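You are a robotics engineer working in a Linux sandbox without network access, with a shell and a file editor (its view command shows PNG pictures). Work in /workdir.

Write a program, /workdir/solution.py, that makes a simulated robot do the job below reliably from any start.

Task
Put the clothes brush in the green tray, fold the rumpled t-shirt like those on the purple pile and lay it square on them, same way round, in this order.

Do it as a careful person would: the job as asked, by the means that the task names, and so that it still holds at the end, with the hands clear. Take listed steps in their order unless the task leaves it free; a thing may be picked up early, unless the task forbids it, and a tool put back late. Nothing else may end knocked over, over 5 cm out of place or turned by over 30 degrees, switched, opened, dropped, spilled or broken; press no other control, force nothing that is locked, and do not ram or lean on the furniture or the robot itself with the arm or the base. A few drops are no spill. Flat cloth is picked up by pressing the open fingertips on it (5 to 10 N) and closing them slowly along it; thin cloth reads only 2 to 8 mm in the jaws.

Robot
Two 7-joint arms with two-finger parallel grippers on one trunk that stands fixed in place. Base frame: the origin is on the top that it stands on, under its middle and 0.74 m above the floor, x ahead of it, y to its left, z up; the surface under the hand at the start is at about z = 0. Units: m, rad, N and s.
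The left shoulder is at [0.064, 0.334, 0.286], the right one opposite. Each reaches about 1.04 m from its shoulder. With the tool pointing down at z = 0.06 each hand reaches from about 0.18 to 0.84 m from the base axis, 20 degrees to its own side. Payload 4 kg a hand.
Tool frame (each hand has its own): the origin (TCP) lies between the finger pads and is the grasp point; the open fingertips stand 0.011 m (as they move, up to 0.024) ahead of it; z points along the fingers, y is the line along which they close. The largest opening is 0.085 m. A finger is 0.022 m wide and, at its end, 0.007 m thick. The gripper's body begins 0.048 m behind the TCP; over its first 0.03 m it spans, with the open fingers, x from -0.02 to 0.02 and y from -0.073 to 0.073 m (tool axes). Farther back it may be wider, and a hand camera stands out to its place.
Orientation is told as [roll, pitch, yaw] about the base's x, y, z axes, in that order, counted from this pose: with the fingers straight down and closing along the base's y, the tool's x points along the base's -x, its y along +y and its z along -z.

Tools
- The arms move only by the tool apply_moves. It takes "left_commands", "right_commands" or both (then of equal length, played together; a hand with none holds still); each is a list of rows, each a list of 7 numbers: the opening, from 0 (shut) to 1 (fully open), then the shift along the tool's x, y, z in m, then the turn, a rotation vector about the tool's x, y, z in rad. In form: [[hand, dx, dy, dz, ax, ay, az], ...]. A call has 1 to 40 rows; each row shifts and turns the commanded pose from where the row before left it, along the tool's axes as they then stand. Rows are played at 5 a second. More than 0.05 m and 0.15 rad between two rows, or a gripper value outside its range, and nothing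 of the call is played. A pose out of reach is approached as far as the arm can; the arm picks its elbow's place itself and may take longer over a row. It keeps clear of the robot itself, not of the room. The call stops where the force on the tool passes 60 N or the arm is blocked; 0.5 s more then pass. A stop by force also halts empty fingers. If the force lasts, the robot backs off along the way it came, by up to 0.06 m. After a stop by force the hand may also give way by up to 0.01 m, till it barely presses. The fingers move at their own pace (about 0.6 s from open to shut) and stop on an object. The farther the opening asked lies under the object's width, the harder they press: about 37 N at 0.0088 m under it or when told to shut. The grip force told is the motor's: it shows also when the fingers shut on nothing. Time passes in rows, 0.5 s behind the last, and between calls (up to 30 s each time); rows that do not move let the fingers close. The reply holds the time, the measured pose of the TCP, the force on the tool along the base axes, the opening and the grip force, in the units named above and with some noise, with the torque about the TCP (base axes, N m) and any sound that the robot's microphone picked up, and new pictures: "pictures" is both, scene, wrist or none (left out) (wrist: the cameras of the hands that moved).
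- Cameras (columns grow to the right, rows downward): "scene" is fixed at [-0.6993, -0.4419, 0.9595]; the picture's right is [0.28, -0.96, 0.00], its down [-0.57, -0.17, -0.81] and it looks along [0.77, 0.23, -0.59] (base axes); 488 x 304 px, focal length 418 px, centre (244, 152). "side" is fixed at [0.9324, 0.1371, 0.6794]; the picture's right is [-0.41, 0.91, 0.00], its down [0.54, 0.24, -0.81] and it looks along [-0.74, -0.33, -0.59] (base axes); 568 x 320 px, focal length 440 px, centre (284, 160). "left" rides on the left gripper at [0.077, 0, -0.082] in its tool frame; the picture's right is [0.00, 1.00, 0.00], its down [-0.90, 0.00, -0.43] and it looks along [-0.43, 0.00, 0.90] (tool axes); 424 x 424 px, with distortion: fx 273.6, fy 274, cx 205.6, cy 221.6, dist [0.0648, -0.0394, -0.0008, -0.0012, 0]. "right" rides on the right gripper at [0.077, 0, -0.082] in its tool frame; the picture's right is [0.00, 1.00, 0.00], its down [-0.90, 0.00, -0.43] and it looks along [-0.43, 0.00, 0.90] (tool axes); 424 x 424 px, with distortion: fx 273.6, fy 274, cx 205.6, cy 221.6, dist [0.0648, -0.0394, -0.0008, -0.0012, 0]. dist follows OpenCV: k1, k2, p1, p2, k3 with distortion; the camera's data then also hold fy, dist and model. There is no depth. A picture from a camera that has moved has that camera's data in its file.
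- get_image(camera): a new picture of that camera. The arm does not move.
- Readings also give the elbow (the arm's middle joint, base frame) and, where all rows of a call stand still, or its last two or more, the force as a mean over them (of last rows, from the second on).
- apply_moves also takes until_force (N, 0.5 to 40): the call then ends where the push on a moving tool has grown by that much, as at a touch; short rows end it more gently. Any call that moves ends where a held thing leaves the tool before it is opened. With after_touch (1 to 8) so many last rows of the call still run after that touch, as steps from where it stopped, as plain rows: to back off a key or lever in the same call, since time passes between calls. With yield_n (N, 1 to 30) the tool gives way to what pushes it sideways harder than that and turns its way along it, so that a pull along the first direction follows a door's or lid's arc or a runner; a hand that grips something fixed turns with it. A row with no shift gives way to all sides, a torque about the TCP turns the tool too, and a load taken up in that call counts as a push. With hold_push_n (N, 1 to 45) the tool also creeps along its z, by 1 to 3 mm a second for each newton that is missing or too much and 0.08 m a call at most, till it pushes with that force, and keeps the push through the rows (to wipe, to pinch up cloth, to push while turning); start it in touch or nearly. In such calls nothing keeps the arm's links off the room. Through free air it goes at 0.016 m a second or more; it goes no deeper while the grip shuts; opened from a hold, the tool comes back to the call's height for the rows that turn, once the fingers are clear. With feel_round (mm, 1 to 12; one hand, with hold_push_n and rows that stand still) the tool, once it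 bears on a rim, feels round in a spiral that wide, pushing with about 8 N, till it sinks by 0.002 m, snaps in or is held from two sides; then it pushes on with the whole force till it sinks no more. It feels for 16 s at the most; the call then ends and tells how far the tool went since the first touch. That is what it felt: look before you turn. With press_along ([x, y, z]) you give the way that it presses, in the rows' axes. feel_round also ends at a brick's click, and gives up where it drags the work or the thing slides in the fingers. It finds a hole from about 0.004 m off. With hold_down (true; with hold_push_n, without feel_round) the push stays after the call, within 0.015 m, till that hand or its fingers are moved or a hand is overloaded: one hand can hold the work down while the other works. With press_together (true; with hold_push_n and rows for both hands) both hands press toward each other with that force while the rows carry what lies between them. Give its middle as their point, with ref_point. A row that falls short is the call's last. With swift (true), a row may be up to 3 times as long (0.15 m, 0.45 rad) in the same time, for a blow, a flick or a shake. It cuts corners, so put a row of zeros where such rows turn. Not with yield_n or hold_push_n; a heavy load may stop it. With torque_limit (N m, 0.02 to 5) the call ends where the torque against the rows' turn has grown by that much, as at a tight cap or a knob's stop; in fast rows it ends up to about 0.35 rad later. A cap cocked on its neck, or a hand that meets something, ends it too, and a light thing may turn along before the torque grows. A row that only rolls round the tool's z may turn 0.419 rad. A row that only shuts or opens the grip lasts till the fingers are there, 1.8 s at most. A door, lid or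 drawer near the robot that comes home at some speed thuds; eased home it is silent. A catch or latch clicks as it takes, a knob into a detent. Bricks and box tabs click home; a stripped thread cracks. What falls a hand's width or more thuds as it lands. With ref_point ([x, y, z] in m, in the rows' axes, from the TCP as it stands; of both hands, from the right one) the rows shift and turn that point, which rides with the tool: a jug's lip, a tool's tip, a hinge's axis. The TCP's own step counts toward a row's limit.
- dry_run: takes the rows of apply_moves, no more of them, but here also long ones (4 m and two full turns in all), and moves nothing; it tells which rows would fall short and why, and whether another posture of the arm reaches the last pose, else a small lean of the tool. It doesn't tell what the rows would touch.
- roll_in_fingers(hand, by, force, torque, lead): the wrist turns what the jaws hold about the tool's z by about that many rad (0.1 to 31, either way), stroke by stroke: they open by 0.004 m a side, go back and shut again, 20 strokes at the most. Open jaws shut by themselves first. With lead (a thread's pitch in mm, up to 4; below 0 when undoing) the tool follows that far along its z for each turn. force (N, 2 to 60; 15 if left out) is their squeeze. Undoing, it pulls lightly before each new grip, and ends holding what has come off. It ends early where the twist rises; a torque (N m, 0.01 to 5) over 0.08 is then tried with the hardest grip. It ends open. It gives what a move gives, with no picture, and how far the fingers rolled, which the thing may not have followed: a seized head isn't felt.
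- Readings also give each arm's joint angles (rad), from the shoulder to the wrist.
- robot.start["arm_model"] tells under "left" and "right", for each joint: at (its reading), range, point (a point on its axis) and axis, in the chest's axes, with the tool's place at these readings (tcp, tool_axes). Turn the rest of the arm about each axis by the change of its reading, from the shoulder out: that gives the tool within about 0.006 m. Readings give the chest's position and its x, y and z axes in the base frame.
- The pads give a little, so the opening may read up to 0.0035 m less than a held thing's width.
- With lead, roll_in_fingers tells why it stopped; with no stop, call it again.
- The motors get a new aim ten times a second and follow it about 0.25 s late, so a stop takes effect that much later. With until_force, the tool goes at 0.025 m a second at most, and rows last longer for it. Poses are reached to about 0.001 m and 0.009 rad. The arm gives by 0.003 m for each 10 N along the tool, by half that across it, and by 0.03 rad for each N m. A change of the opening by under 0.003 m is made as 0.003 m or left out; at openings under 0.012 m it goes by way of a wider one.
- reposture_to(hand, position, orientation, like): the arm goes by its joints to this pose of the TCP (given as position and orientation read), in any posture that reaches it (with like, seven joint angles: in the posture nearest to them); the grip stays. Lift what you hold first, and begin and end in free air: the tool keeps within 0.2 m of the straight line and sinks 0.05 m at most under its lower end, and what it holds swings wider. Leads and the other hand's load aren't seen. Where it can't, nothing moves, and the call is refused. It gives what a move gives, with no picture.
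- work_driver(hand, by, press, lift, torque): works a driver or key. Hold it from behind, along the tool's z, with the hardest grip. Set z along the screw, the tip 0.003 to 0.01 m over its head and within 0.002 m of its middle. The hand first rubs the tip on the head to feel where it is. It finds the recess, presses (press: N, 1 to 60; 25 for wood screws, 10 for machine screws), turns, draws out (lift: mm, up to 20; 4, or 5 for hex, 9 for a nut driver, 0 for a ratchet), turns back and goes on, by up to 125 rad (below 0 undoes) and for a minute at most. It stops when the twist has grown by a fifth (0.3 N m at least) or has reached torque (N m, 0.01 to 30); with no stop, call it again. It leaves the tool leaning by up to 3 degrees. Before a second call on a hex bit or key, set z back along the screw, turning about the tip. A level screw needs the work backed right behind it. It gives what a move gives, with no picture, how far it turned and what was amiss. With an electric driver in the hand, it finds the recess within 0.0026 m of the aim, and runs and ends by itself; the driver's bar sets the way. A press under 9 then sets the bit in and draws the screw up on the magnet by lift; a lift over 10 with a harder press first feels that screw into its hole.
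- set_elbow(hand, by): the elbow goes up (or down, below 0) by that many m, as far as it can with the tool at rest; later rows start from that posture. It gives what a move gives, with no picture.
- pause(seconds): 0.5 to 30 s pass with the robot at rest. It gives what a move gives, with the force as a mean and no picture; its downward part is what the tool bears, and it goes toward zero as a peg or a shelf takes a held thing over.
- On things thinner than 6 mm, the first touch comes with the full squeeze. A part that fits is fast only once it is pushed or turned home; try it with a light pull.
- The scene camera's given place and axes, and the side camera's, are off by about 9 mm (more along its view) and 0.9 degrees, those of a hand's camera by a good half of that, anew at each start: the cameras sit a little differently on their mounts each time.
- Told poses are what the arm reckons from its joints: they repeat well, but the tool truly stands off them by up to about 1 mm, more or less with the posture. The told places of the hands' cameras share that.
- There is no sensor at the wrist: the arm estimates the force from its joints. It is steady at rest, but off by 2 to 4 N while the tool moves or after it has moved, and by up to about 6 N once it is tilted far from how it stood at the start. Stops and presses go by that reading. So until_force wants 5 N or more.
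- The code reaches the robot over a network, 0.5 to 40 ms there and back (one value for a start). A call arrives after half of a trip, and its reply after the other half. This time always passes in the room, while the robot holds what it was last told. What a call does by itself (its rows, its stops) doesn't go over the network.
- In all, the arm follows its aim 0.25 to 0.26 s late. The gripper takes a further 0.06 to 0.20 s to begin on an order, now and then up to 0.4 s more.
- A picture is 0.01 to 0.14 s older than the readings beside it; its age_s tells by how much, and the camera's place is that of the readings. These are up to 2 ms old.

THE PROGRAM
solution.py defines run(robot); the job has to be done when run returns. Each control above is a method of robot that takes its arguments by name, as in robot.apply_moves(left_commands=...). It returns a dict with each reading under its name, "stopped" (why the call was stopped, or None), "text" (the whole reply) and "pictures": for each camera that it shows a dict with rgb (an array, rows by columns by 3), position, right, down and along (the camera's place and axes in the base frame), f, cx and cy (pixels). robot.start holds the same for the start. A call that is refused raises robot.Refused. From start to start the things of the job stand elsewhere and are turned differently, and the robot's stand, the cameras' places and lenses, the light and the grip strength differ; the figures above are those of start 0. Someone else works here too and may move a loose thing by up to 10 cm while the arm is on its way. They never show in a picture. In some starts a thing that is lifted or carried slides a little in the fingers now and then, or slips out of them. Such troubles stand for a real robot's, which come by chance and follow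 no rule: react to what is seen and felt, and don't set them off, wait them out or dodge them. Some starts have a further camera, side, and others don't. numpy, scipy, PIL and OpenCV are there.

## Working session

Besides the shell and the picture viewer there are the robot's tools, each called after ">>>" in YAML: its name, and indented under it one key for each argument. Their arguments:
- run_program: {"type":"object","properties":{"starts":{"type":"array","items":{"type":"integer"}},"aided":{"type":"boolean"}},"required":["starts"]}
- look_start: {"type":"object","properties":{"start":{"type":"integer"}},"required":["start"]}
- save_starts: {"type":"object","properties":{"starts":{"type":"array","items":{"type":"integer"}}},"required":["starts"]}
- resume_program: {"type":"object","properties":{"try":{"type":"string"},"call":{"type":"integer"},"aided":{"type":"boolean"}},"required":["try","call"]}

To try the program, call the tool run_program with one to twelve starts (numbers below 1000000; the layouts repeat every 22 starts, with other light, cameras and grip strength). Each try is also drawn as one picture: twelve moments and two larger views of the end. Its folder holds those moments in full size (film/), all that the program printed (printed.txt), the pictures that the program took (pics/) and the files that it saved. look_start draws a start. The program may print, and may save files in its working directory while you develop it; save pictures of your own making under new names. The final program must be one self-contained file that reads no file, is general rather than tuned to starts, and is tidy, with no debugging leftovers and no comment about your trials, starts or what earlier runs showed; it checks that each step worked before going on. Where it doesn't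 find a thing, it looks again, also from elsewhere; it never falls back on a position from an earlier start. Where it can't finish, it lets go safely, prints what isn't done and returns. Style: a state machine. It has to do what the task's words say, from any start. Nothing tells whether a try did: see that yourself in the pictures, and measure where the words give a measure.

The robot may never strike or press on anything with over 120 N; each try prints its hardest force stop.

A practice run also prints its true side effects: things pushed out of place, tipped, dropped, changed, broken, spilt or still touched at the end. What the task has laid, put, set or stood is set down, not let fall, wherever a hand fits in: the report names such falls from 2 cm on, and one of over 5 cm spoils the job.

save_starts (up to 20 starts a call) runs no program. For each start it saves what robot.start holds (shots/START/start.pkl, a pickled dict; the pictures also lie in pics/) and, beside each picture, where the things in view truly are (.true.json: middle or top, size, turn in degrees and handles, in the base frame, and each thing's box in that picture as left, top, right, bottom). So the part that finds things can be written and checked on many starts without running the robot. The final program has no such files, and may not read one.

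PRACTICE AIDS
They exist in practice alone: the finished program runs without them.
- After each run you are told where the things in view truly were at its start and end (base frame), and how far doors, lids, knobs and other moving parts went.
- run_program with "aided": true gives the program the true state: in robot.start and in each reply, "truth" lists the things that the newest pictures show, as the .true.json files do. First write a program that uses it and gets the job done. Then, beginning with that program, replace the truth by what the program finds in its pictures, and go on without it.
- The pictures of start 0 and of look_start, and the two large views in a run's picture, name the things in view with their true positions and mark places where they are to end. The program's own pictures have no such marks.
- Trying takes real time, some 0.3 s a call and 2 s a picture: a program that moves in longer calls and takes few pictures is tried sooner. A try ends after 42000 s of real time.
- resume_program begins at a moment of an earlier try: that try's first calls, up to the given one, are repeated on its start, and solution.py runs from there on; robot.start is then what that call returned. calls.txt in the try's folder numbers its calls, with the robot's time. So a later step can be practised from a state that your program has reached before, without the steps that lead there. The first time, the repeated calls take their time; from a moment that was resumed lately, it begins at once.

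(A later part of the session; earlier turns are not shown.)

```bash
cd /workdir && for s in 205 207 208; do grep -B7 "not in the fingers" runs/034_start$s/log.txt | cut -c1-210 | sed 's/dq\[[^]]*\]//g'; done; grep -B6 -A6 "left the tool" runs/034_start206/log.txt | cut -c1-200| sed 's/dq\[[^]]*\]//g'
```

```text
   t221.0 r3 repost r [0.638 -0.314 0.133] dq 0.02 
   t224.6 r3 repost l [0.572 0.434 0.372] dq 0.01 
   t227.5 r2 repost l [0.610 -0.055 0.133] dq 0.03 
   t228.7 +1.2 r1 n1 l [0.610 -0.055 0.133] F[0 -1 -1] w40.4  r [0.637 -0.314 0.133] F[-0 1 -0] w40.0   
   t229.9 +1.2 r1 n3 l [0.612 -0.056 0.053] F[-0 -1 1] w40.4  r [0.638 -0.314 0.053] F[1 -0 0] w40.0   
   t231.0 +1.1 r11 n3 l [0.612 -0.056 0.024] F[-1 -2 2] w40.8  r [0.638 -0.314 0.025] F[0 1 1] w40.0   
   t233.6 +2.6 r52 n5 l [0.612 -0.056 0.026] F[1 -3 2] w0.0  r [0.638 -0.312 0.026] F[-1 3 3] w3.6   
spread: the cloth is not in the fingers
--
   t600.3 r2 repost l [0.298 -0.187 0.134] dq 0.05 
   t601.4 +1.1 r1 n1 l [0.298 -0.187 0.134] F[3 -1 -1] w39.6  r [0.271 -0.443 0.134] F[1 1 -1] w39.6   
   t602.7 +1.3 r1 n3 l [0.299 -0.188 0.053] F[1 1 1] w39.6  r [0.266 -0.441 0.055] F[2 -0 -1] w40.0   
   t603.8 +1.1 r10 n3 l [0.299 -0.187 0.025] F[-0 -1 3] w39.6  r [0.266 -0.441 0.026] F[-0 1 5] w40.0   
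   t611.1 +7.3 r122 n5 l [0.299 -0.187 0.027] F[1 -4 1] w6.4  r [0.266 -0.441 0.028] F[3 3 3] w3.6   
   t614.2 +3.1 r42 n9 swift l [0.369 -0.200 0.501] F[2 -2 -2] w6.4  r [0.338 -0.433 0.501] F[1 2 -2] w3.6   
   t616.0 +1.8 r21 n3 until l [0.372 -0.182 0.502] F[2 1 -2] w0.0  r [0.336 -0.452 0.501] F[0 -1 -2] w3.6   stopped in row 3 (left hand): the force on the tool changed by as mu
spread: the cloth is not in the fingers
--
      ! hardest press of base, trunk or arm so far: 51 N | stops so far: 1
   t723.5 +7.4 r81 n5 l [0.600 -0.074 0.030] F[2 -2 6] w6.8  r [0.557 -0.481 0.026] F[2 1 4] w3.2   
      ! hardest press of base, trunk or arm so far: 51 N | stops so far: 1
   t725.2 +1.7 r16 n6 swift l [0.578 -0.100 0.395] F[2 -2 -2] w6.4  r [0.540 -0.460 0.393] F[1 1 -2] w3.2   
      ! hardest press of base, trunk or arm so far: 51 N | stops so far: 1
   t728.2 +3.0 r26 n6 until l [0.584 -0.042 0.394] F[2 -1 -2] w0.0  r [0.534 -0.516 0.394] F[1 0 -2] w3.2   stopped in row 6 (left hand): the held thing left the tool
      ! hardest press of base, trunk or arm so far: 51 N | stops so far: 1
open_strip: the cloth is not in the fingers
   t314.2 r2 repost l [0.580 0.085 0.133] dq 0.02 
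   t315.4 +1.2 r1 n1 l [0.580 0.085 0.133] F[1 1 1] w40.5  r [0.399 -0.084 0.133] F[1 -0 0] w40.5   
   t316.7 +1.3 r1 n3 l [0.581 0.085 0.053] F[0 0 2] w40.5  r [0.399 -0.084 0.053] F[2 2 2] w40.5   
   t317.8 +1.1 r10 n3 l [0.581 0.085 0.026] F[-1 2 6] w40.5  r [0.399 -0.084 0.025] F[-1 1 7] w40.5   
   t325.3 +7.5 r136 n5 l [0.580 0.084 0.027] F[-2 1 7] w5.2  r [0.400 -0.083 0.027] F[0 2 6] w2.0   
   t328.3 +3.0 r49 n8 swift l [0.511 0.139 0.501] F[-2 0 1] w4.8  r [0.341 -0.022 0.502] F[-0 1 -0] w2.0   
   t329.9 +1.6 r24 n3 until l [0.524 0.151 0.500] F[0 -0 0] w0.0  r [0.328 -0.034 0.502] F[0 -0 -2] w2.0   stopped in row 3 (right hand): the force on the tool changed by as muc
spread: the cloth is not in the fingers
   t190.9 r3 repost l [0.465 0.151 0.133] dq 0.02 
   t192.2 +1.3 r1 n1 l [0.466 0.150 0.133] F[-1 -0 1] w39.6  r [0.341 -0.239 0.135] F[1 -0 -1] w39.6   
   t193.4 +1.2 r1 n3 l [0.466 0.150 0.053] F[-1 0 1] w39.6  r [0.327 -0.257 0.055] F[1 1 -1] w39.6   
   t194.5 +1.1 r17 n3 l [0.466 0.150 0.025] F[-0 1 5] w40.0  r [0.328 -0.257 0.026] F[-0 0 2] w39.6   
   t202.2 +7.7 r159 n5 l [0.466 0.150 0.026] F[-2 0 6] w5.5  r [0.327 -0.256 0.028] F[-1 1 2] w7.7   
   t204.7 +2.5 r52 n6 swift l [0.466 0.126 0.393] F[-2 0 0] w4.4  r [0.344 -0.234 0.395] F[0 0 -0] w7.3   
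   t207.5 +2.8 r51 n6 until l [0.485 0.181 0.394] F[-1 -0 1] w0.0  r [0.325 -0.288 0.395] F[0 1 -1] w7.3   stopped in row 6 (left hand): the held thing left the tool
open_strip: the cloth is not in the fingers
   t67.5 r3 repost l [0.525 0.427 0.187] dq 0.02 
   t68.6 +1.1 r1 n1 l [0.525 0.427 0.187] F[-0 -0 1] w72.4   
  aim (0.000,0.000)
   t69.7 +1.1 r1 n3 l [0.526 0.427 0.127] F[0 -0 0] w72.4   
   t71.9 +2.2 r1 n2 until l [0.526 0.427 0.087] F[-0 -0 1] w72.4   
   t73.0 +1.1 r2 n1 l [0.526 0.427 0.087] F[1 0 1] w42.0   
   t74.3 +1.3 r2 n4 l [0.525 0.426 0.238] F[0 -0 -1] w22.0   stopped in row 4 (left hand): the held thing left the tool
take_brush: stopped in row 4 (left hand): the held thing left the tool; the commanded pose is now the measured one
   t75.4 +1.1 r1 n1 l [0.526 0.426 0.238] F[0 0 -0] w60.1  r [0.222 -0.582 0.460] F[1 -0 0] w60.1   
== take_brush t 75.4
   t79.3 r3 repost l [0.447 0.306 0.359] dq 0.13 
   t80.8 +1.5 r1 n1 l [0.446 0.306 0.359] F[1 1 -1] w84.8   
  brush (0.524,0.429) 0.150 x 0.043 top 0.096 in tray 0.091 0.696
   t84.7 r2 repost l [0.525 0.429 0.187] dq 0.01 
```

```bash
cd /workdir; ls; ls dev dev/src; wc -l dev/src/*; cat dev/build.sh; cat dev/v18.py
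```

```text
__pycache__
dev
pics
runs
shots
solution.py
start0
tmp
dev:
after.py
base.py
build.sh
exp.py
ff.py
hooks.py
kin.py
lg.sh
mock.py
mock0.py
mockall.sh
mont.py
pick.py
rect.py
rr.py
seq.py
sol_021.py
src
src_031
src_032
src_033
src_034
src_old1
src_old2
src_old3
src_old4
v10.py
v11.py
v12.py
v13.py
v14.py
v15.py
v16.py
v17.py
v18.py
vdbg.py
x2.py
x3.py
x4.py
x5.py
x6.py
x7.py
x8.py
x9.py
x_fold.py
xbase.py
xm.py
xr.py

dev/src:
10_geometry.py
20_arms.py
30_sight.py
40_shirt.py
45_paths.py
48_brush.py
50_plans.py
60_job.py
   167 dev/src/10_geometry.py
   313 dev/src/20_arms.py
   333 dev/src/30_sight.py
   250 dev/src/40_shirt.py
   114 dev/src/45_paths.py
    34 dev/src/48_brush.py
   366 dev/src/50_plans.py
   469 dev/src/60_job.py
  2046 total
#!/bin/bash
# usage: build.sh [variant file]  -> dev build with hooks; build.sh final -> clean build
cd /workdir
if [ "$1" = final ]; then cat dev/src/*.py > solution.py; else cat dev/src/*.py dev/hooks.py $1 > solution.py; echo "finish_hooks()" >> solution.py; fi
python3 -m py_compile solution.py && wc -l solution.py
Job.MAX_PINCHES=16
def tr(job,tag):
    pile=job.site.pile
    for t in TRUTH[0]:
        if t['name']=='small t-shirt':
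            f=lambda q:'(%.0f,%.0f,%.0f)'%(1e3*((complex(*q[:2])-pile.centre)/pile.along).real,1e3*((complex(*q[:2])-pile.centre)/pile.along).imag,1e3*q[2])
            print('  TRUTH',tag,'top',t.get('top_z'),'open',t.get('lies_open'),'mid',f(t['centre']),'neck',f(t['neck']),'own',*map(f,t['own_corners']),'corners',*map(f,t['corners']),{k:v for k,v in t.items() if k not in('name','centre','corners','top_z','own_corners','lies_open','neck','box')})
        elif t['name'].startswith('folded') and tag!='shirt': print('  TRUTH pile',t['centre'],t['yaw'])
TRUTH=[[]]
def get_image(s,**k): r=s.r.get_image(**k); TRUTH[0]=r.get('truth') or TRUTH[0]; return r
Spy.get_image=get_image
_see2=Job.see_shirt
def see_shirt(self): c=_see2(self); tr(self,'shirt'); return c
Job.see_shirt=see_shirt
_hal=Job.holds_all_layers; FORCED=[START%4==0]
def holds_all_layers(self):
    if FORCED[0]: FORCED[0]=False; print('  forced re-pinch'); return False
    return _hal(self)
Job.holds_all_layers=holds_all_layers
def pat(self):
    pile,arms=self.site.pile,self.arms
    spots=pile.centre+pile.along*np.array([0.04,0.012,-0.09])
    track=np.column_stack([xyz(spots,PILE_HEIGHT+0.006),np.angle(1j*pile.along)+0*spots.real])
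    plan=cheapest(make_plan(self.site,{hand:track},neat=True,sweep=0) for hand in HANDS); print('  pat plan %.1f'%plan.cost)
    arms.travel(plan.part(0),0.07)
    for k in (1,2,3):
        (hand,(p,a)),=plan.part(k).items()
        arms.trace({hand:([p+[0,0,0.04]],[a])})
        arms.play(arms.straight({hand:[0,0,-0.046]},rows=2),until_force=6)
        arms.rise([hand],p[2]+0.04)
    arms.rise([hand],0.2)
_cs2=Job.check_stack
def check_stack(self):
    _cs2(self); print('  verdict',self.to_do); tr(self,'stacked'); self.fallback=None
    pat(self); NIMG[0]+=1; self.to_do=list(self.STEPS[2:])
    _cs2(self); print('  verdict',self.to_do); tr(self,'patted'); self.fallback=None
    if START%2:
        STATE[0]='take_off'; self.take_off(); self.fallback=None; self.see_shirt(); picture(self,'off'); self.see_pile(); tr(self,'off')
    return None
Job.check_stack=check_stack
```

```bash
cd /workdir; cat dev/src/60_job.py
```

```text
# ----------------------------------------------------------------------------- the job

class Job:
    """The state machine. Each state is a method that does its step and returns the next state."""

    STEPS = "put the brush in the green tray", "fold the t-shirt", "lay it on the pile"
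    MAX_SETBACKS, MAX_PINCHES = 20, 60

    def __init__(self, robot):
        self.site = Site()
        self.arms = Arms(robot, self.site)
        self.eyes = Eyes(robot, self.arms)
        self.to_do = list(self.STEPS)
        self.fallback = self.survey
        self.surveys = self.setbacks = self.pinches = 0
        self.brush = self.brush_hand = self.brush_tilt = None
        self.expected = None  # points where the shirt should be
        self.held_at = []  # where the hands last let go of it
        self.laid, self.face = None, 0  # how they laid it out, and its upper side: 1 the front, -1 the back, 0 unknown
        self.cloth = self.lies = self.lie = self.ready = self.strip = self.strategy = None
        self.hangs, self.first_side, self.first_folds = [], 0, 0
        self.pile_print, self.pile_mask, self.over_pile = None, None, False

    def run(self):
        state = self.survey
        while state and self.setbacks <= self.MAX_SETBACKS:
            try:
                state = state()
            except (Setback, ValueError, IndexError) as setback:  # the last two: an outline that can't be measured
                print(f"{state.__name__}: {setback}")
                self.setbacks += 1
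                self.let_go()
                state = self.fallback
        self.let_go()
        try:
            self.arms.travel({})
        except Setback as setback:
            print(f"The arms stay where they are: {setback}")
        print("Not done: " + "; ".join(self.to_do) if self.to_do else "Done.")

    # ------------------------------------------------------------------------- finding things

    def survey(self):
        """Look all round, and find the table and the things on it."""
        self.fallback = self.survey
        views = self.eyes.survey((0.3, 0.37, 0.25)[self.surveys % 3])
        self.surveys += 1
        self.site.chart(views)
        within = self.site.within()
        pile, tray = pick_out_pile(views, within), find_tray(views, within)
        if pile is None or tray is None:
            raise Setback("the pile or the tray was not found")
        self.site.arrange(pile, tray)
        shirt, _ = self.shirt_in(views)
        self.expected, self.strategy = GRID[self.site.room > 0 if shirt is None else shirt], None
        if len(self.to_do) < 3:
            return self.inspect
        self.brush = (find_brush(views, pile.mask(0.06), PILE_HEIGHT + BRUSH_HEIGHT)
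                      or find_brush(views, self.site.within(-0.01), BRUSH_HEIGHT))
        if self.brush is None:
            raise Setback("the brush was not found")
        return self.take_brush

    def follow_moves(self, view):
        """Note it if this view shows the pile or the tray in a new place."""
        pile, tray = self.site.pile, self.site.tray
        labels = view.from_above(PILE_HEIGHT)
        if np.mean(labels[pile.mask(-0.015)] == TABLE) > 0.15 and np.mean(labels[pile.mask(0.03)] == UNSEEN) < 0.2:
            moved, misfit = find_pile([view], pile.centre)
            pile = moved if misfit < 0.009 else pile
        tray = find_tray([view], self.site.within()) or tray
        if abs(pile.centre - self.site.pile.centre) + abs(tray.centre - self.site.tray.centre) > 0.012:
            self.site.arrange(pile, tray)
            self.strategy = None

    def shirt_in(self, views):
        """The shirt's silhouette in these views (or None), and the labels that it was cut from."""
        labels = np.zeros(GRID.shape, np.uint8)
        for view in views:
            seen = np.where(view.shadow(self.site.pile, PILE_HEIGHT), UNSEEN, view.from_above(0.004))
            labels = np.where(labels == UNSEEN, seen, labels)
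        found = patches(solid((labels == PURPLE) & self.site.within(0.012)), 0.012)
        return (found[0] if found else None), labels

    def see_shirt(self):
        """Look until the whole shirt has been seen."""
        views, wanted = [], self.expected
        never_seen = self.site.room < 0.012
        for _ in range(3):
            views.append(self.eyes.look(wanted, unlike=views))
            self.follow_moves(views[-1])
            shirt, labels = self.shirt_in(views)
            blind = (labels == UNSEEN) & ~never_seen & (True if shirt is None else outside(shirt) < 0.012)
            if area(blind) < 2e-4:
                break
            wanted = GRID[blind]
        if shirt is None:
            self.fallback, self.over_pile = self.take_off if self.over_pile else self.survey, False
            raise Setback("the shirt was not found")
        self.over_pile = False
        self.cloth = Cloth(shirt, (outside(shirt) < -0.012) & np.isin(labels, (TABLE, ELSE)), labels == UNSEEN)
        self.expected = self.cloth.points
        return self.cloth

    def check_beneath(self, hand, mask, kinds, height, around):
        """Before going down: make sure that a thing is still where it was, and nothing else has come."""
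        labels = self.eyes.view(hand).from_above(height)
        near, distance = (np.abs(GRID - around) < 0.09) & (labels != UNSEEN), outside(mask)
        inside, beside = near & (distance < -0.008), near & (distance > 0.02) & (self.site.room > 0.03)
        if np.isin(labels[inside], (TABLE, FLOOR)).sum() > 0.4 * inside.sum() + 10 \
                or np.isin(labels[beside], kinds).sum() > 0.25 * beside.sum() + 20:
            raise Setback("something has been moved")

    # ------------------------------------------------------------------------- the brush

    def see_brush(self):
        """The brush from close by, and the height of its back."""
        views = []
        for height in (0.46, 0.66):
            views.insert(0, self.eyes.look(self.brush.corners(0.03 * height / 0.2), height, unlike=views))
            self.follow_moves(views[0])
            for top in (PILE_HEIGHT + BRUSH_HEIGHT, BRUSH_HEIGHT):
                within = self.site.within(-0.01) if top == BRUSH_HEIGHT else self.site.pile.mask(0.1)
                brush = find_brush(views, within, top)
                if brush and (top == BRUSH_HEIGHT or at(self.site.pile.mask(), brush.centre)):
                    self.brush = brush
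                    return brush, top
        self.fallback = self.survey
        raise Setback("the brush was not found")

    def brush_in_tray(self):
        return at(self.site.tray.mask(-0.002), self.brush.corners(-0.004)).all()

    def aim_at_brush(self, hand, top):
        """From just above it: the sideways shift that centres the fingers on the brush."""
        brush, seen = self.brush, self.eyes.view(hand).from_above(top)
        wood = np.isin(seen, WOODEN) & brush.mask(0.02)
        if area(wood) > 5e-4:
            shift = 1j * brush.along * np.median(cross(brush.along, GRID[wood] - brush.centre))
            if wood[replace(brush, centre=brush.centre + shift).mask(-0.006) & (seen != UNSEEN)].mean() > 0.7:
                return shift
        raise Setback("the brush has been moved")

    def take_brush(self):
        self.fallback = self.take_brush
        brush, top = self.see_brush()
        if self.brush_in_tray():
            return self.check_brush
        height = top - 0.009
        hand, self.brush_tilt, axes = plan_brush(self.site, brush, height)
        self.brush_hand = hand
        self.arms.travel({hand: (xyz(brush.centre, height + 0.1), axes)}, 0.072)
        self.arms.follow(self.arms.straight({hand: xyz(self.aim_at_brush(hand, top), -0.06)}, 0.03))
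        self.arms.play(self.arms.straight({hand: [0, 0, -0.04]}, 0.02), until_force=8)
        self.arms.set_fingers([hand], 0.022)
        self.arms.follow(self.arms.straight({hand: [0, 0, 0.24 - height]}))
        if not 0.028 < self.arms.width(hand) < 0.052:
            raise Setback("the brush is not in the fingers")
        return self.place_brush

    def place_brush(self):
        hand = self.brush_hand
        for _ in range(3):
            tray = self.site.tray
            cost, axes = plan_into_tray(self.site, hand, self.brush_tilt)
            if cost >= UNFIT:
                raise Setback("the tray is out of reach")
            self.arms.travel({hand: (xyz(tray.centre, 0.24), axes)})
            self.brush = replace(self.brush, centre=tray.centre)
            self.arms.follow(self.arms.straight({hand: [0, 0, -0.1]}))
            labels = self.eyes.view(hand).from_above(TRAY_HEIGHT / 2)
            if area((labels == GREEN) & ~tray.mask(0.018) & tray.mask(0.15)) < 5e-4 \
                    and area((labels == TABLE) & tray.mask(-0.018)) < 5e-4:
                break
            self.arms.rise([hand], 0.24)
            self.follow_moves(self.eyes.look(tray.corners(0.1)))
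        else:
            raise Setback("the tray was not found under the brush")
        self.arms.follow(self.arms.straight({hand: [0, 0, -0.08]}, 0.025))
        self.arms.play(self.arms.straight({hand: [0, 0, -0.038]}, 0.02), until_force=5)
        self.arms.set_fingers([hand], 0.062)
        self.arms.rise([hand])
        return self.check_brush

    def check_brush(self):
        self.see_brush()
        if not self.brush_in_tray():
            raise Setback("the brush is not in the tray")
        return self.inspect

    # ------------------------------------------------------------------------- handling cloth

    def pinch(self, plan, thick=False, opening=0.04):
        """Go to a plan's first points, press the fingertips on the cloth there, and close them."""
        if plan.cost >= UNFIT:
            raise Setback("the shirt cannot be reached for this step")
        arms, low = self.arms, plan.part(1)
        self.pinches, self.laid, self.face = self.pinches + 1, None, 0
        arms.travel(plan.part(0), opening)
        for hand, (position, _) in low.items():
            if position[2] < PILE_HEIGHT:
                self.check_beneath(hand, self.cloth.mask, (PURPLE, GREEN), 0.015 if thick else 0.005, flat(position))
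        last = 0.04 if thick else 0.03
        arms.trace({hand: ([position + [0, 0, last]], [axes]) for hand, (position, axes) in low.items()}, 0.035)
        if thick:
            arms.play(arms.straight(dict.fromkeys(low, [0, 0, -last]), rows=2), until_force=8)
        else:
            arms.follow({hand: (position + np.outer([0.016, 0.007, 0], [0, 0, 1]), [axes] * 3)
                         for hand, (position, axes) in low.items()})
        self.stroke(low, 0.0, 0.002)
        self.check_grip(low)

    def stroke(self, hands, opening, rise):
        """Move the fingers slowly along the cloth to this opening, while the hands rise so far."""
        self.arms.follow(self.arms.straight(dict.fromkeys(hands, [0, 0, rise]), rows=5),
                         {hand: np.linspace(self.arms.opening[hand], opening, 6)[1:] for hand in hands})

    def check_grip(self, hands):
        if not all(self.arms.holds(hand) for hand in hands):
            raise Setback("the cloth is not in the fingers")

    def carry(self, paths, step):
        self.arms.trace(paths, step)
        self.check_grip(paths)

    def release(self, plan):
        """Let go, stroke the pinched pleat out forwards, and take the hands away."""
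        arms, hands = self.arms, list(plan.paths)
        self.held_at = [flat(arms.pose[hand][0]) for hand in hands]
        arms.set_fingers(hands, 0.024)
        arms.trace(plan.part(slice(-2, -1)), 0.016)
        arms.trace({hand: ([positions[-2] + [0, 0, 0.04], positions[-1]], axes[-2:])
                    for hand, (positions, axes) in plan.paths.items()}, 0.045)

    def lay(self, plan, thick=False, stretch=0.0):
        """Hang the shirt up and lay it out; two hands first pull it taut, by `stretch` at most."""
        arms, top = self.arms, LIFT_ROWS + 1
        self.pinch(plan, thick)
        self.expected = plan.lands
        if len(plan.paths) == 2:
            slack = (0.045 + stretch / 2) * np.clip((np.arange(len(plan.paths["left"][0])) - 1) / LIFT_ROWS, 0, 1)
            self.carry(plan.widened(-slack).part(slice(2, top + 1)), 0.07)
            line = flat(plan.paths["left"][0][top] - plan.paths["right"][0][top])
            pull = xyz(unit(line) * (0.045 + stretch) / 2, 0)
            arms.play(arms.straight({"left": pull, "right": -pull}, 0.01), until_force=5)
            self.check_grip(HANDS)
            plan = plan.widened(abs(flat(arms.pose["left"][0] - arms.pose["right"][0])) - abs(line) - 0.008)
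        else:
            self.carry(plan.part(slice(2, top + 1)), 0.08)
        self.carry(plan.part(slice(top, -2)), 0.055)
        self.release(plan)

    def let_go(self):
        """Set down what the hands hold on a free part of the table, open them and lift them clear."""
        arms = self.arms
        for attempt in (self.carry_aside, self.set_down, lambda: arms.set_fingers(HANDS, 0.06),
                        lambda: arms.rise(HANDS, 0.2)):
            try:
                attempt()
            except Setback as setback:
                print(f"letting go: {setback}")

    def carry_aside(self):
        """If a hand is up with a load, take it to where the table is free."""
        arms = self.arms
        loaded = [hand for hand in HANDS if arms.holds(hand) and arms.pose[hand][0][2] > 0.095]
        if not loaded:
            return
        hand = min(loaded, key=lambda hand: abs(abs(flat(arms.pose[hand][0]) - BASE[hand]) - 0.45))
        arms.set_fingers([OTHER[hand]], 0.06)
        (position, axes), places = arms.pose[hand], GRID[::4, ::4][self.site.room[::4, ::4] > 0]
        turned = turn_about(2, np.angle((places - BASE[hand]) / (flat(position) - BASE[hand]))) @ axes
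        best = np.argmin(at(self.site.ease[hand] + ramp(self.site.room, 0.2, 0.1), places) + np.abs(places - flat(position))
                         + posture(hand, xyz(places, 0.3), turned)[1])
        place = places[best]
        arms.travel({hand: (xyz(place, 0.3), turned[best])})
        self.expected, self.held_at = Box(place, 1, 0.3, 0.3).corners(), []
        if len(self.to_do) == 3:
            self.brush = replace(self.brush, centre=place)

    def set_down(self):
        arms = self.arms
        heights = {hand: arms.pose[hand][0][2] for hand in HANDS if arms.holds(hand)}
        if heights and min(heights.values()) > 0.04:
            arms.play(arms.straight(dict.fromkeys(heights, [0, 0, min(0.14 - min(heights.values()), 0)]), 0.03))
            arms.play(arms.straight({hand: [0, 0, 0.027 - arms.pose[hand][0][2]] for hand in heights}), until_force=6)

    # ------------------------------------------------------------------------- spreading the shirt

    def inspect(self):
        """See how the shirt lies, and choose what to do with it."""
        self.fallback = self.inspect
        self.to_do = list(self.STEPS[1:])
        cloth = self.see_shirt()
        self.ready = {side: lie for side in (1, -1) if (lie := cloth.ready_side(side))}
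        if not self.planner().has_room():
            print("No room was found to fold the shirt in.")
            return self.survey if self.surveys < 3 else None
        if self.pinches > self.MAX_PINCHES:
            print("The shirt could not be got to lie flat.")
            return None
        return self.fold_first if self.ready and self.first_folds < 3 else self.make_out

    def make_out(self):
        """Find the shirt's parts in its silhouette, or else from how it was laid."""
        cloth, self.first_folds = self.cloth, 0
        plain, misfit = fit_lie(cloth.mask, creased=False)
        self.lies = [cloth.trunk_lie(MIDDLE, plain.spread(MIDDLE), plain.turn)]
        if not (misfit < 0.024 and cloth.is_flat(self.lies[0], 1) and cloth.is_flat(self.lies[0], -1)):
            creased, creased_misfit = fit_lie(cloth.mask, creased=True)
            lie, misfit = (creased, creased_misfit) if creased_misfit < 0.8 * misfit else (plain, misfit)
            self.lies = [lie] if misfit < 0.016 else []
            if self.laid and area(cloth.mask) > 0.7 * area(OFF_SHIRT < 0):
                self.lies.insert(int(misfit < 0.012), cloth.trunk_lie(MIDDLE, self.laid.spread(MIDDLE), self.laid.turn))
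        if self.lies:
            return self.spread
        return self.open_strip if len(self.held_at) == 1 else self.draw_out

    def planner(self):
        self.strategy = self.strategy or Strategy(self.site)
        return self.strategy

    def draw_out(self):
        """Lift the shirt by the corner farthest from where it was last held, and lay it out long."""
        cloth, held, self.hangs = self.cloth, self.held_at or [self.cloth.middle], []
        far = {tip: off_segment(tip, held[0], held[-1]) for tip in cloth.tips()}
        grips = [replace(cloth.tip_grip(tip), doubt=30 * (max(far.values()) - far[tip])) for tip in far]
        plan = plan_draw_out(self.site, cloth.middle, grips)
        if plan.cost >= UNFIT:
            inner = GRID[outside(cloth.mask) < -0.012]
            ease = np.min([at(self.site.ease[hand], inner) for hand in HANDS], 0)
            plan = plan_draw_out(self.site, cloth.middle, [Grip(inner[ease.argmin()], 1)])
        self.lay(plan, thick=True)
        return self.inspect

    def open_strip(self):
        """Take a strip by both its ends, so that it unrolls."""
        tips = self.cloth.tips()
        ends = max(((a, b) for a in tips for b in tips), key=lambda pair: abs(pair[0] - pair[1]))
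        if abs(ends[0] - ends[1]) < NECK.imag:
            return self.draw_out
        plan = plan_open_strip(self.site, self.cloth, [self.cloth.tip_grip(tip) for tip in ends])
        if plan.cost >= UNFIT:
            return self.draw_out
        self.lay(plan, stretch=0.07)
        return self.inspect

    def spread(self):
        """Take the shirt by two known parts, and lay it out flat, in the end face up."""
        for self.lie in self.lies:
            face = self.cloth.face(self.lie) or self.face
            hang, plan = self.planner().plan_hang(self.cloth, self.lie, face, self.hangs)
            if plan.cost < UNFIT:
                self.hangs.append(hang)
                self.lay(plan, stretch=0.004 if Strategy.kind(hang) == ("hem", "hem") else 0.015)
                self.laid, turned_over = self.strategy.outcome(hang, plan.lay)
                self.face = -face if turned_over else face
                return self.inspect
        return self.draw_out

    # ------------------------------------------------------------------------- folding

    def start_over(self, reason):
        print(f"Spreading the shirt again: {reason}")
        self.held_at = []
        return self.inspect

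    def fold_first(self):
        """Hang the shirt from one side's crease, and lay it with that side beneath where it can be stacked from."""
        self.first_side, plan = self.planner().plan_first_fold(self.cloth, self.ready)
        if plan.cost >= 1.5 * HARDEST_FOLD:
            if len(self.ready) == 2:
                self.strategy.learn(self.ready[1], plan.cost)
            return self.make_out
        self.first_folds += 1
        self.pinch(plan)
        self.expected = plan.lands
        self.carry(plan.part(slice(2, -7)), 0.045)
        self.carry(plan.part(slice(-7, -2)), 0.03)
        self.release(plan)
        return self.check_first

    def check_first(self):
        self.fallback = self.check_first
        cloth = self.see_shirt()
        self.lie = cloth.ready_side(-self.first_side)
        if not self.lie or not cloth.is_folded(self.lie, self.first_side):
            return self.start_over("the first side fold is off")
        return self.fold_second

    def fold_second(self):
        """Fold the other side under, where the shirt lies."""
        grips = self.cloth.crease_grips(self.lie, -self.first_side, last=True)
        plan = plan_second_fold(self.site, grips["foot"].point, grips["yoke"].point, -self.first_side)
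        if plan.cost >= UNFIT:
            return self.start_over("the second side cannot be reached")
        self.pinch(plan)
        self.carry(plan.part(slice(2, -2)), 0.03)
        self.release(plan)
        return self.check_strip

    def check_strip(self):
        self.fallback = self.check_strip
        self.strip = self.see_shirt().neat_strip(1j * self.lie.turn)
        return self.stack if self.strip else self.start_over("the side folds are off")

    # ------------------------------------------------------------------------- stacking

    def see_pile(self):
        views = []
        for height in (0.5, 0.6):
            views.insert(0, self.eyes.look(self.site.pile.corners(0.03), height, unlike=views))
            pile, misfit = find_pile(views, self.site.pile.centre)
            self.pile_print = print_on(pile, merged(views, PILE_HEIGHT))
            if misfit < 0.007 and self.pile_print is not None:
                aside = cross(pile.along, self.pile_print - pile.centre) - EMBLEM_ASIDE  # side faces mislead the outline
                self.site.arrange(replace(pile, centre=pile.centre + 1j * pile.along * aside), self.site.tray)
                self.pile_mask = stack_in(views[0], pile) & pile.mask(0.03)
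                return
        self.fallback = self.survey
        raise Setback("the pile was not found")

    def holds_all_layers(self):
        return min(map(self.arms.width, HANDS)) > 0.0042

    def stack(self):
        """Lift the strip by its cross fold, and lay it on the pile."""
        self.see_pile()
        strip = self.strip
        plan = plan_stack(self.site, strip.centre + strip.along * (strip.length / 2 - CHEST), strip.along)
        if plan.cost >= UNFIT:
            return self.start_over("the folded shirt cannot be reached")
        self.pinch(plan, opening=0.052)
        if not self.holds_all_layers():
            self.stroke(HANDS, 0.06, -0.0035)
            self.stroke(HANDS, 0.0, 0.002)
        if not self.holds_all_layers():
            raise Setback("only the top of the folded shirt is in the fingers")
        self.over_pile = True
        self.carry(plan.part(slice(2, -2)), 0.035)
        self.release(plan)
        self.to_do = list(self.STEPS[2:])
        return self.check_stack

    def check_stack(self):
        """Nothing may stick out beyond the pile, and the print has to be where the pile's was."""
        self.fallback, pile = self.check_stack, self.site.pile
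        view = self.eyes.look(pile.corners(0.03), 0.5)
        stack, emblem = stack_in(view, pile), print_on(pile, view.from_above(PILE_HEIGHT + 0.024))
        sticking_out = stack & ~pile.mask(0.016) & (outside(self.pile_mask) > 0.004)
        width = np.ptp(np.quantile(cross(pile.along, GRID[stack]), [0.001, 0.999]))
        shift = np.inf if emblem is None else (emblem - self.pile_print) / pile.along
        if sticking_out.sum() < 5 and width < PILE_WIDTH + 0.025 and abs(shift) < 0.035 and abs(shift.imag) < 0.018:
            self.to_do = []
            return None
        print("The shirt does not lie neatly on the pile.")
        return self.take_off if self.pinches < self.MAX_PINCHES - 15 else None

    def take_off(self):
        """Lift the shirt off the pile by its middle, to fold it again."""
        self.fallback, pile = self.inspect, self.site.pile
        grips = [Grip(pile.centre - 0.03 * pile.along, pile.along * turn, PILE_HEIGHT + 0.004) for turn in (1, 1j)]
        self.over_pile, self.expected = True, GRID[self.site.room > 0.1]
        self.lay(plan_draw_out(self.site, pile.centre, grips), thick=True)
        return self.inspect


def run(robot):
    Job(robot).run()
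```

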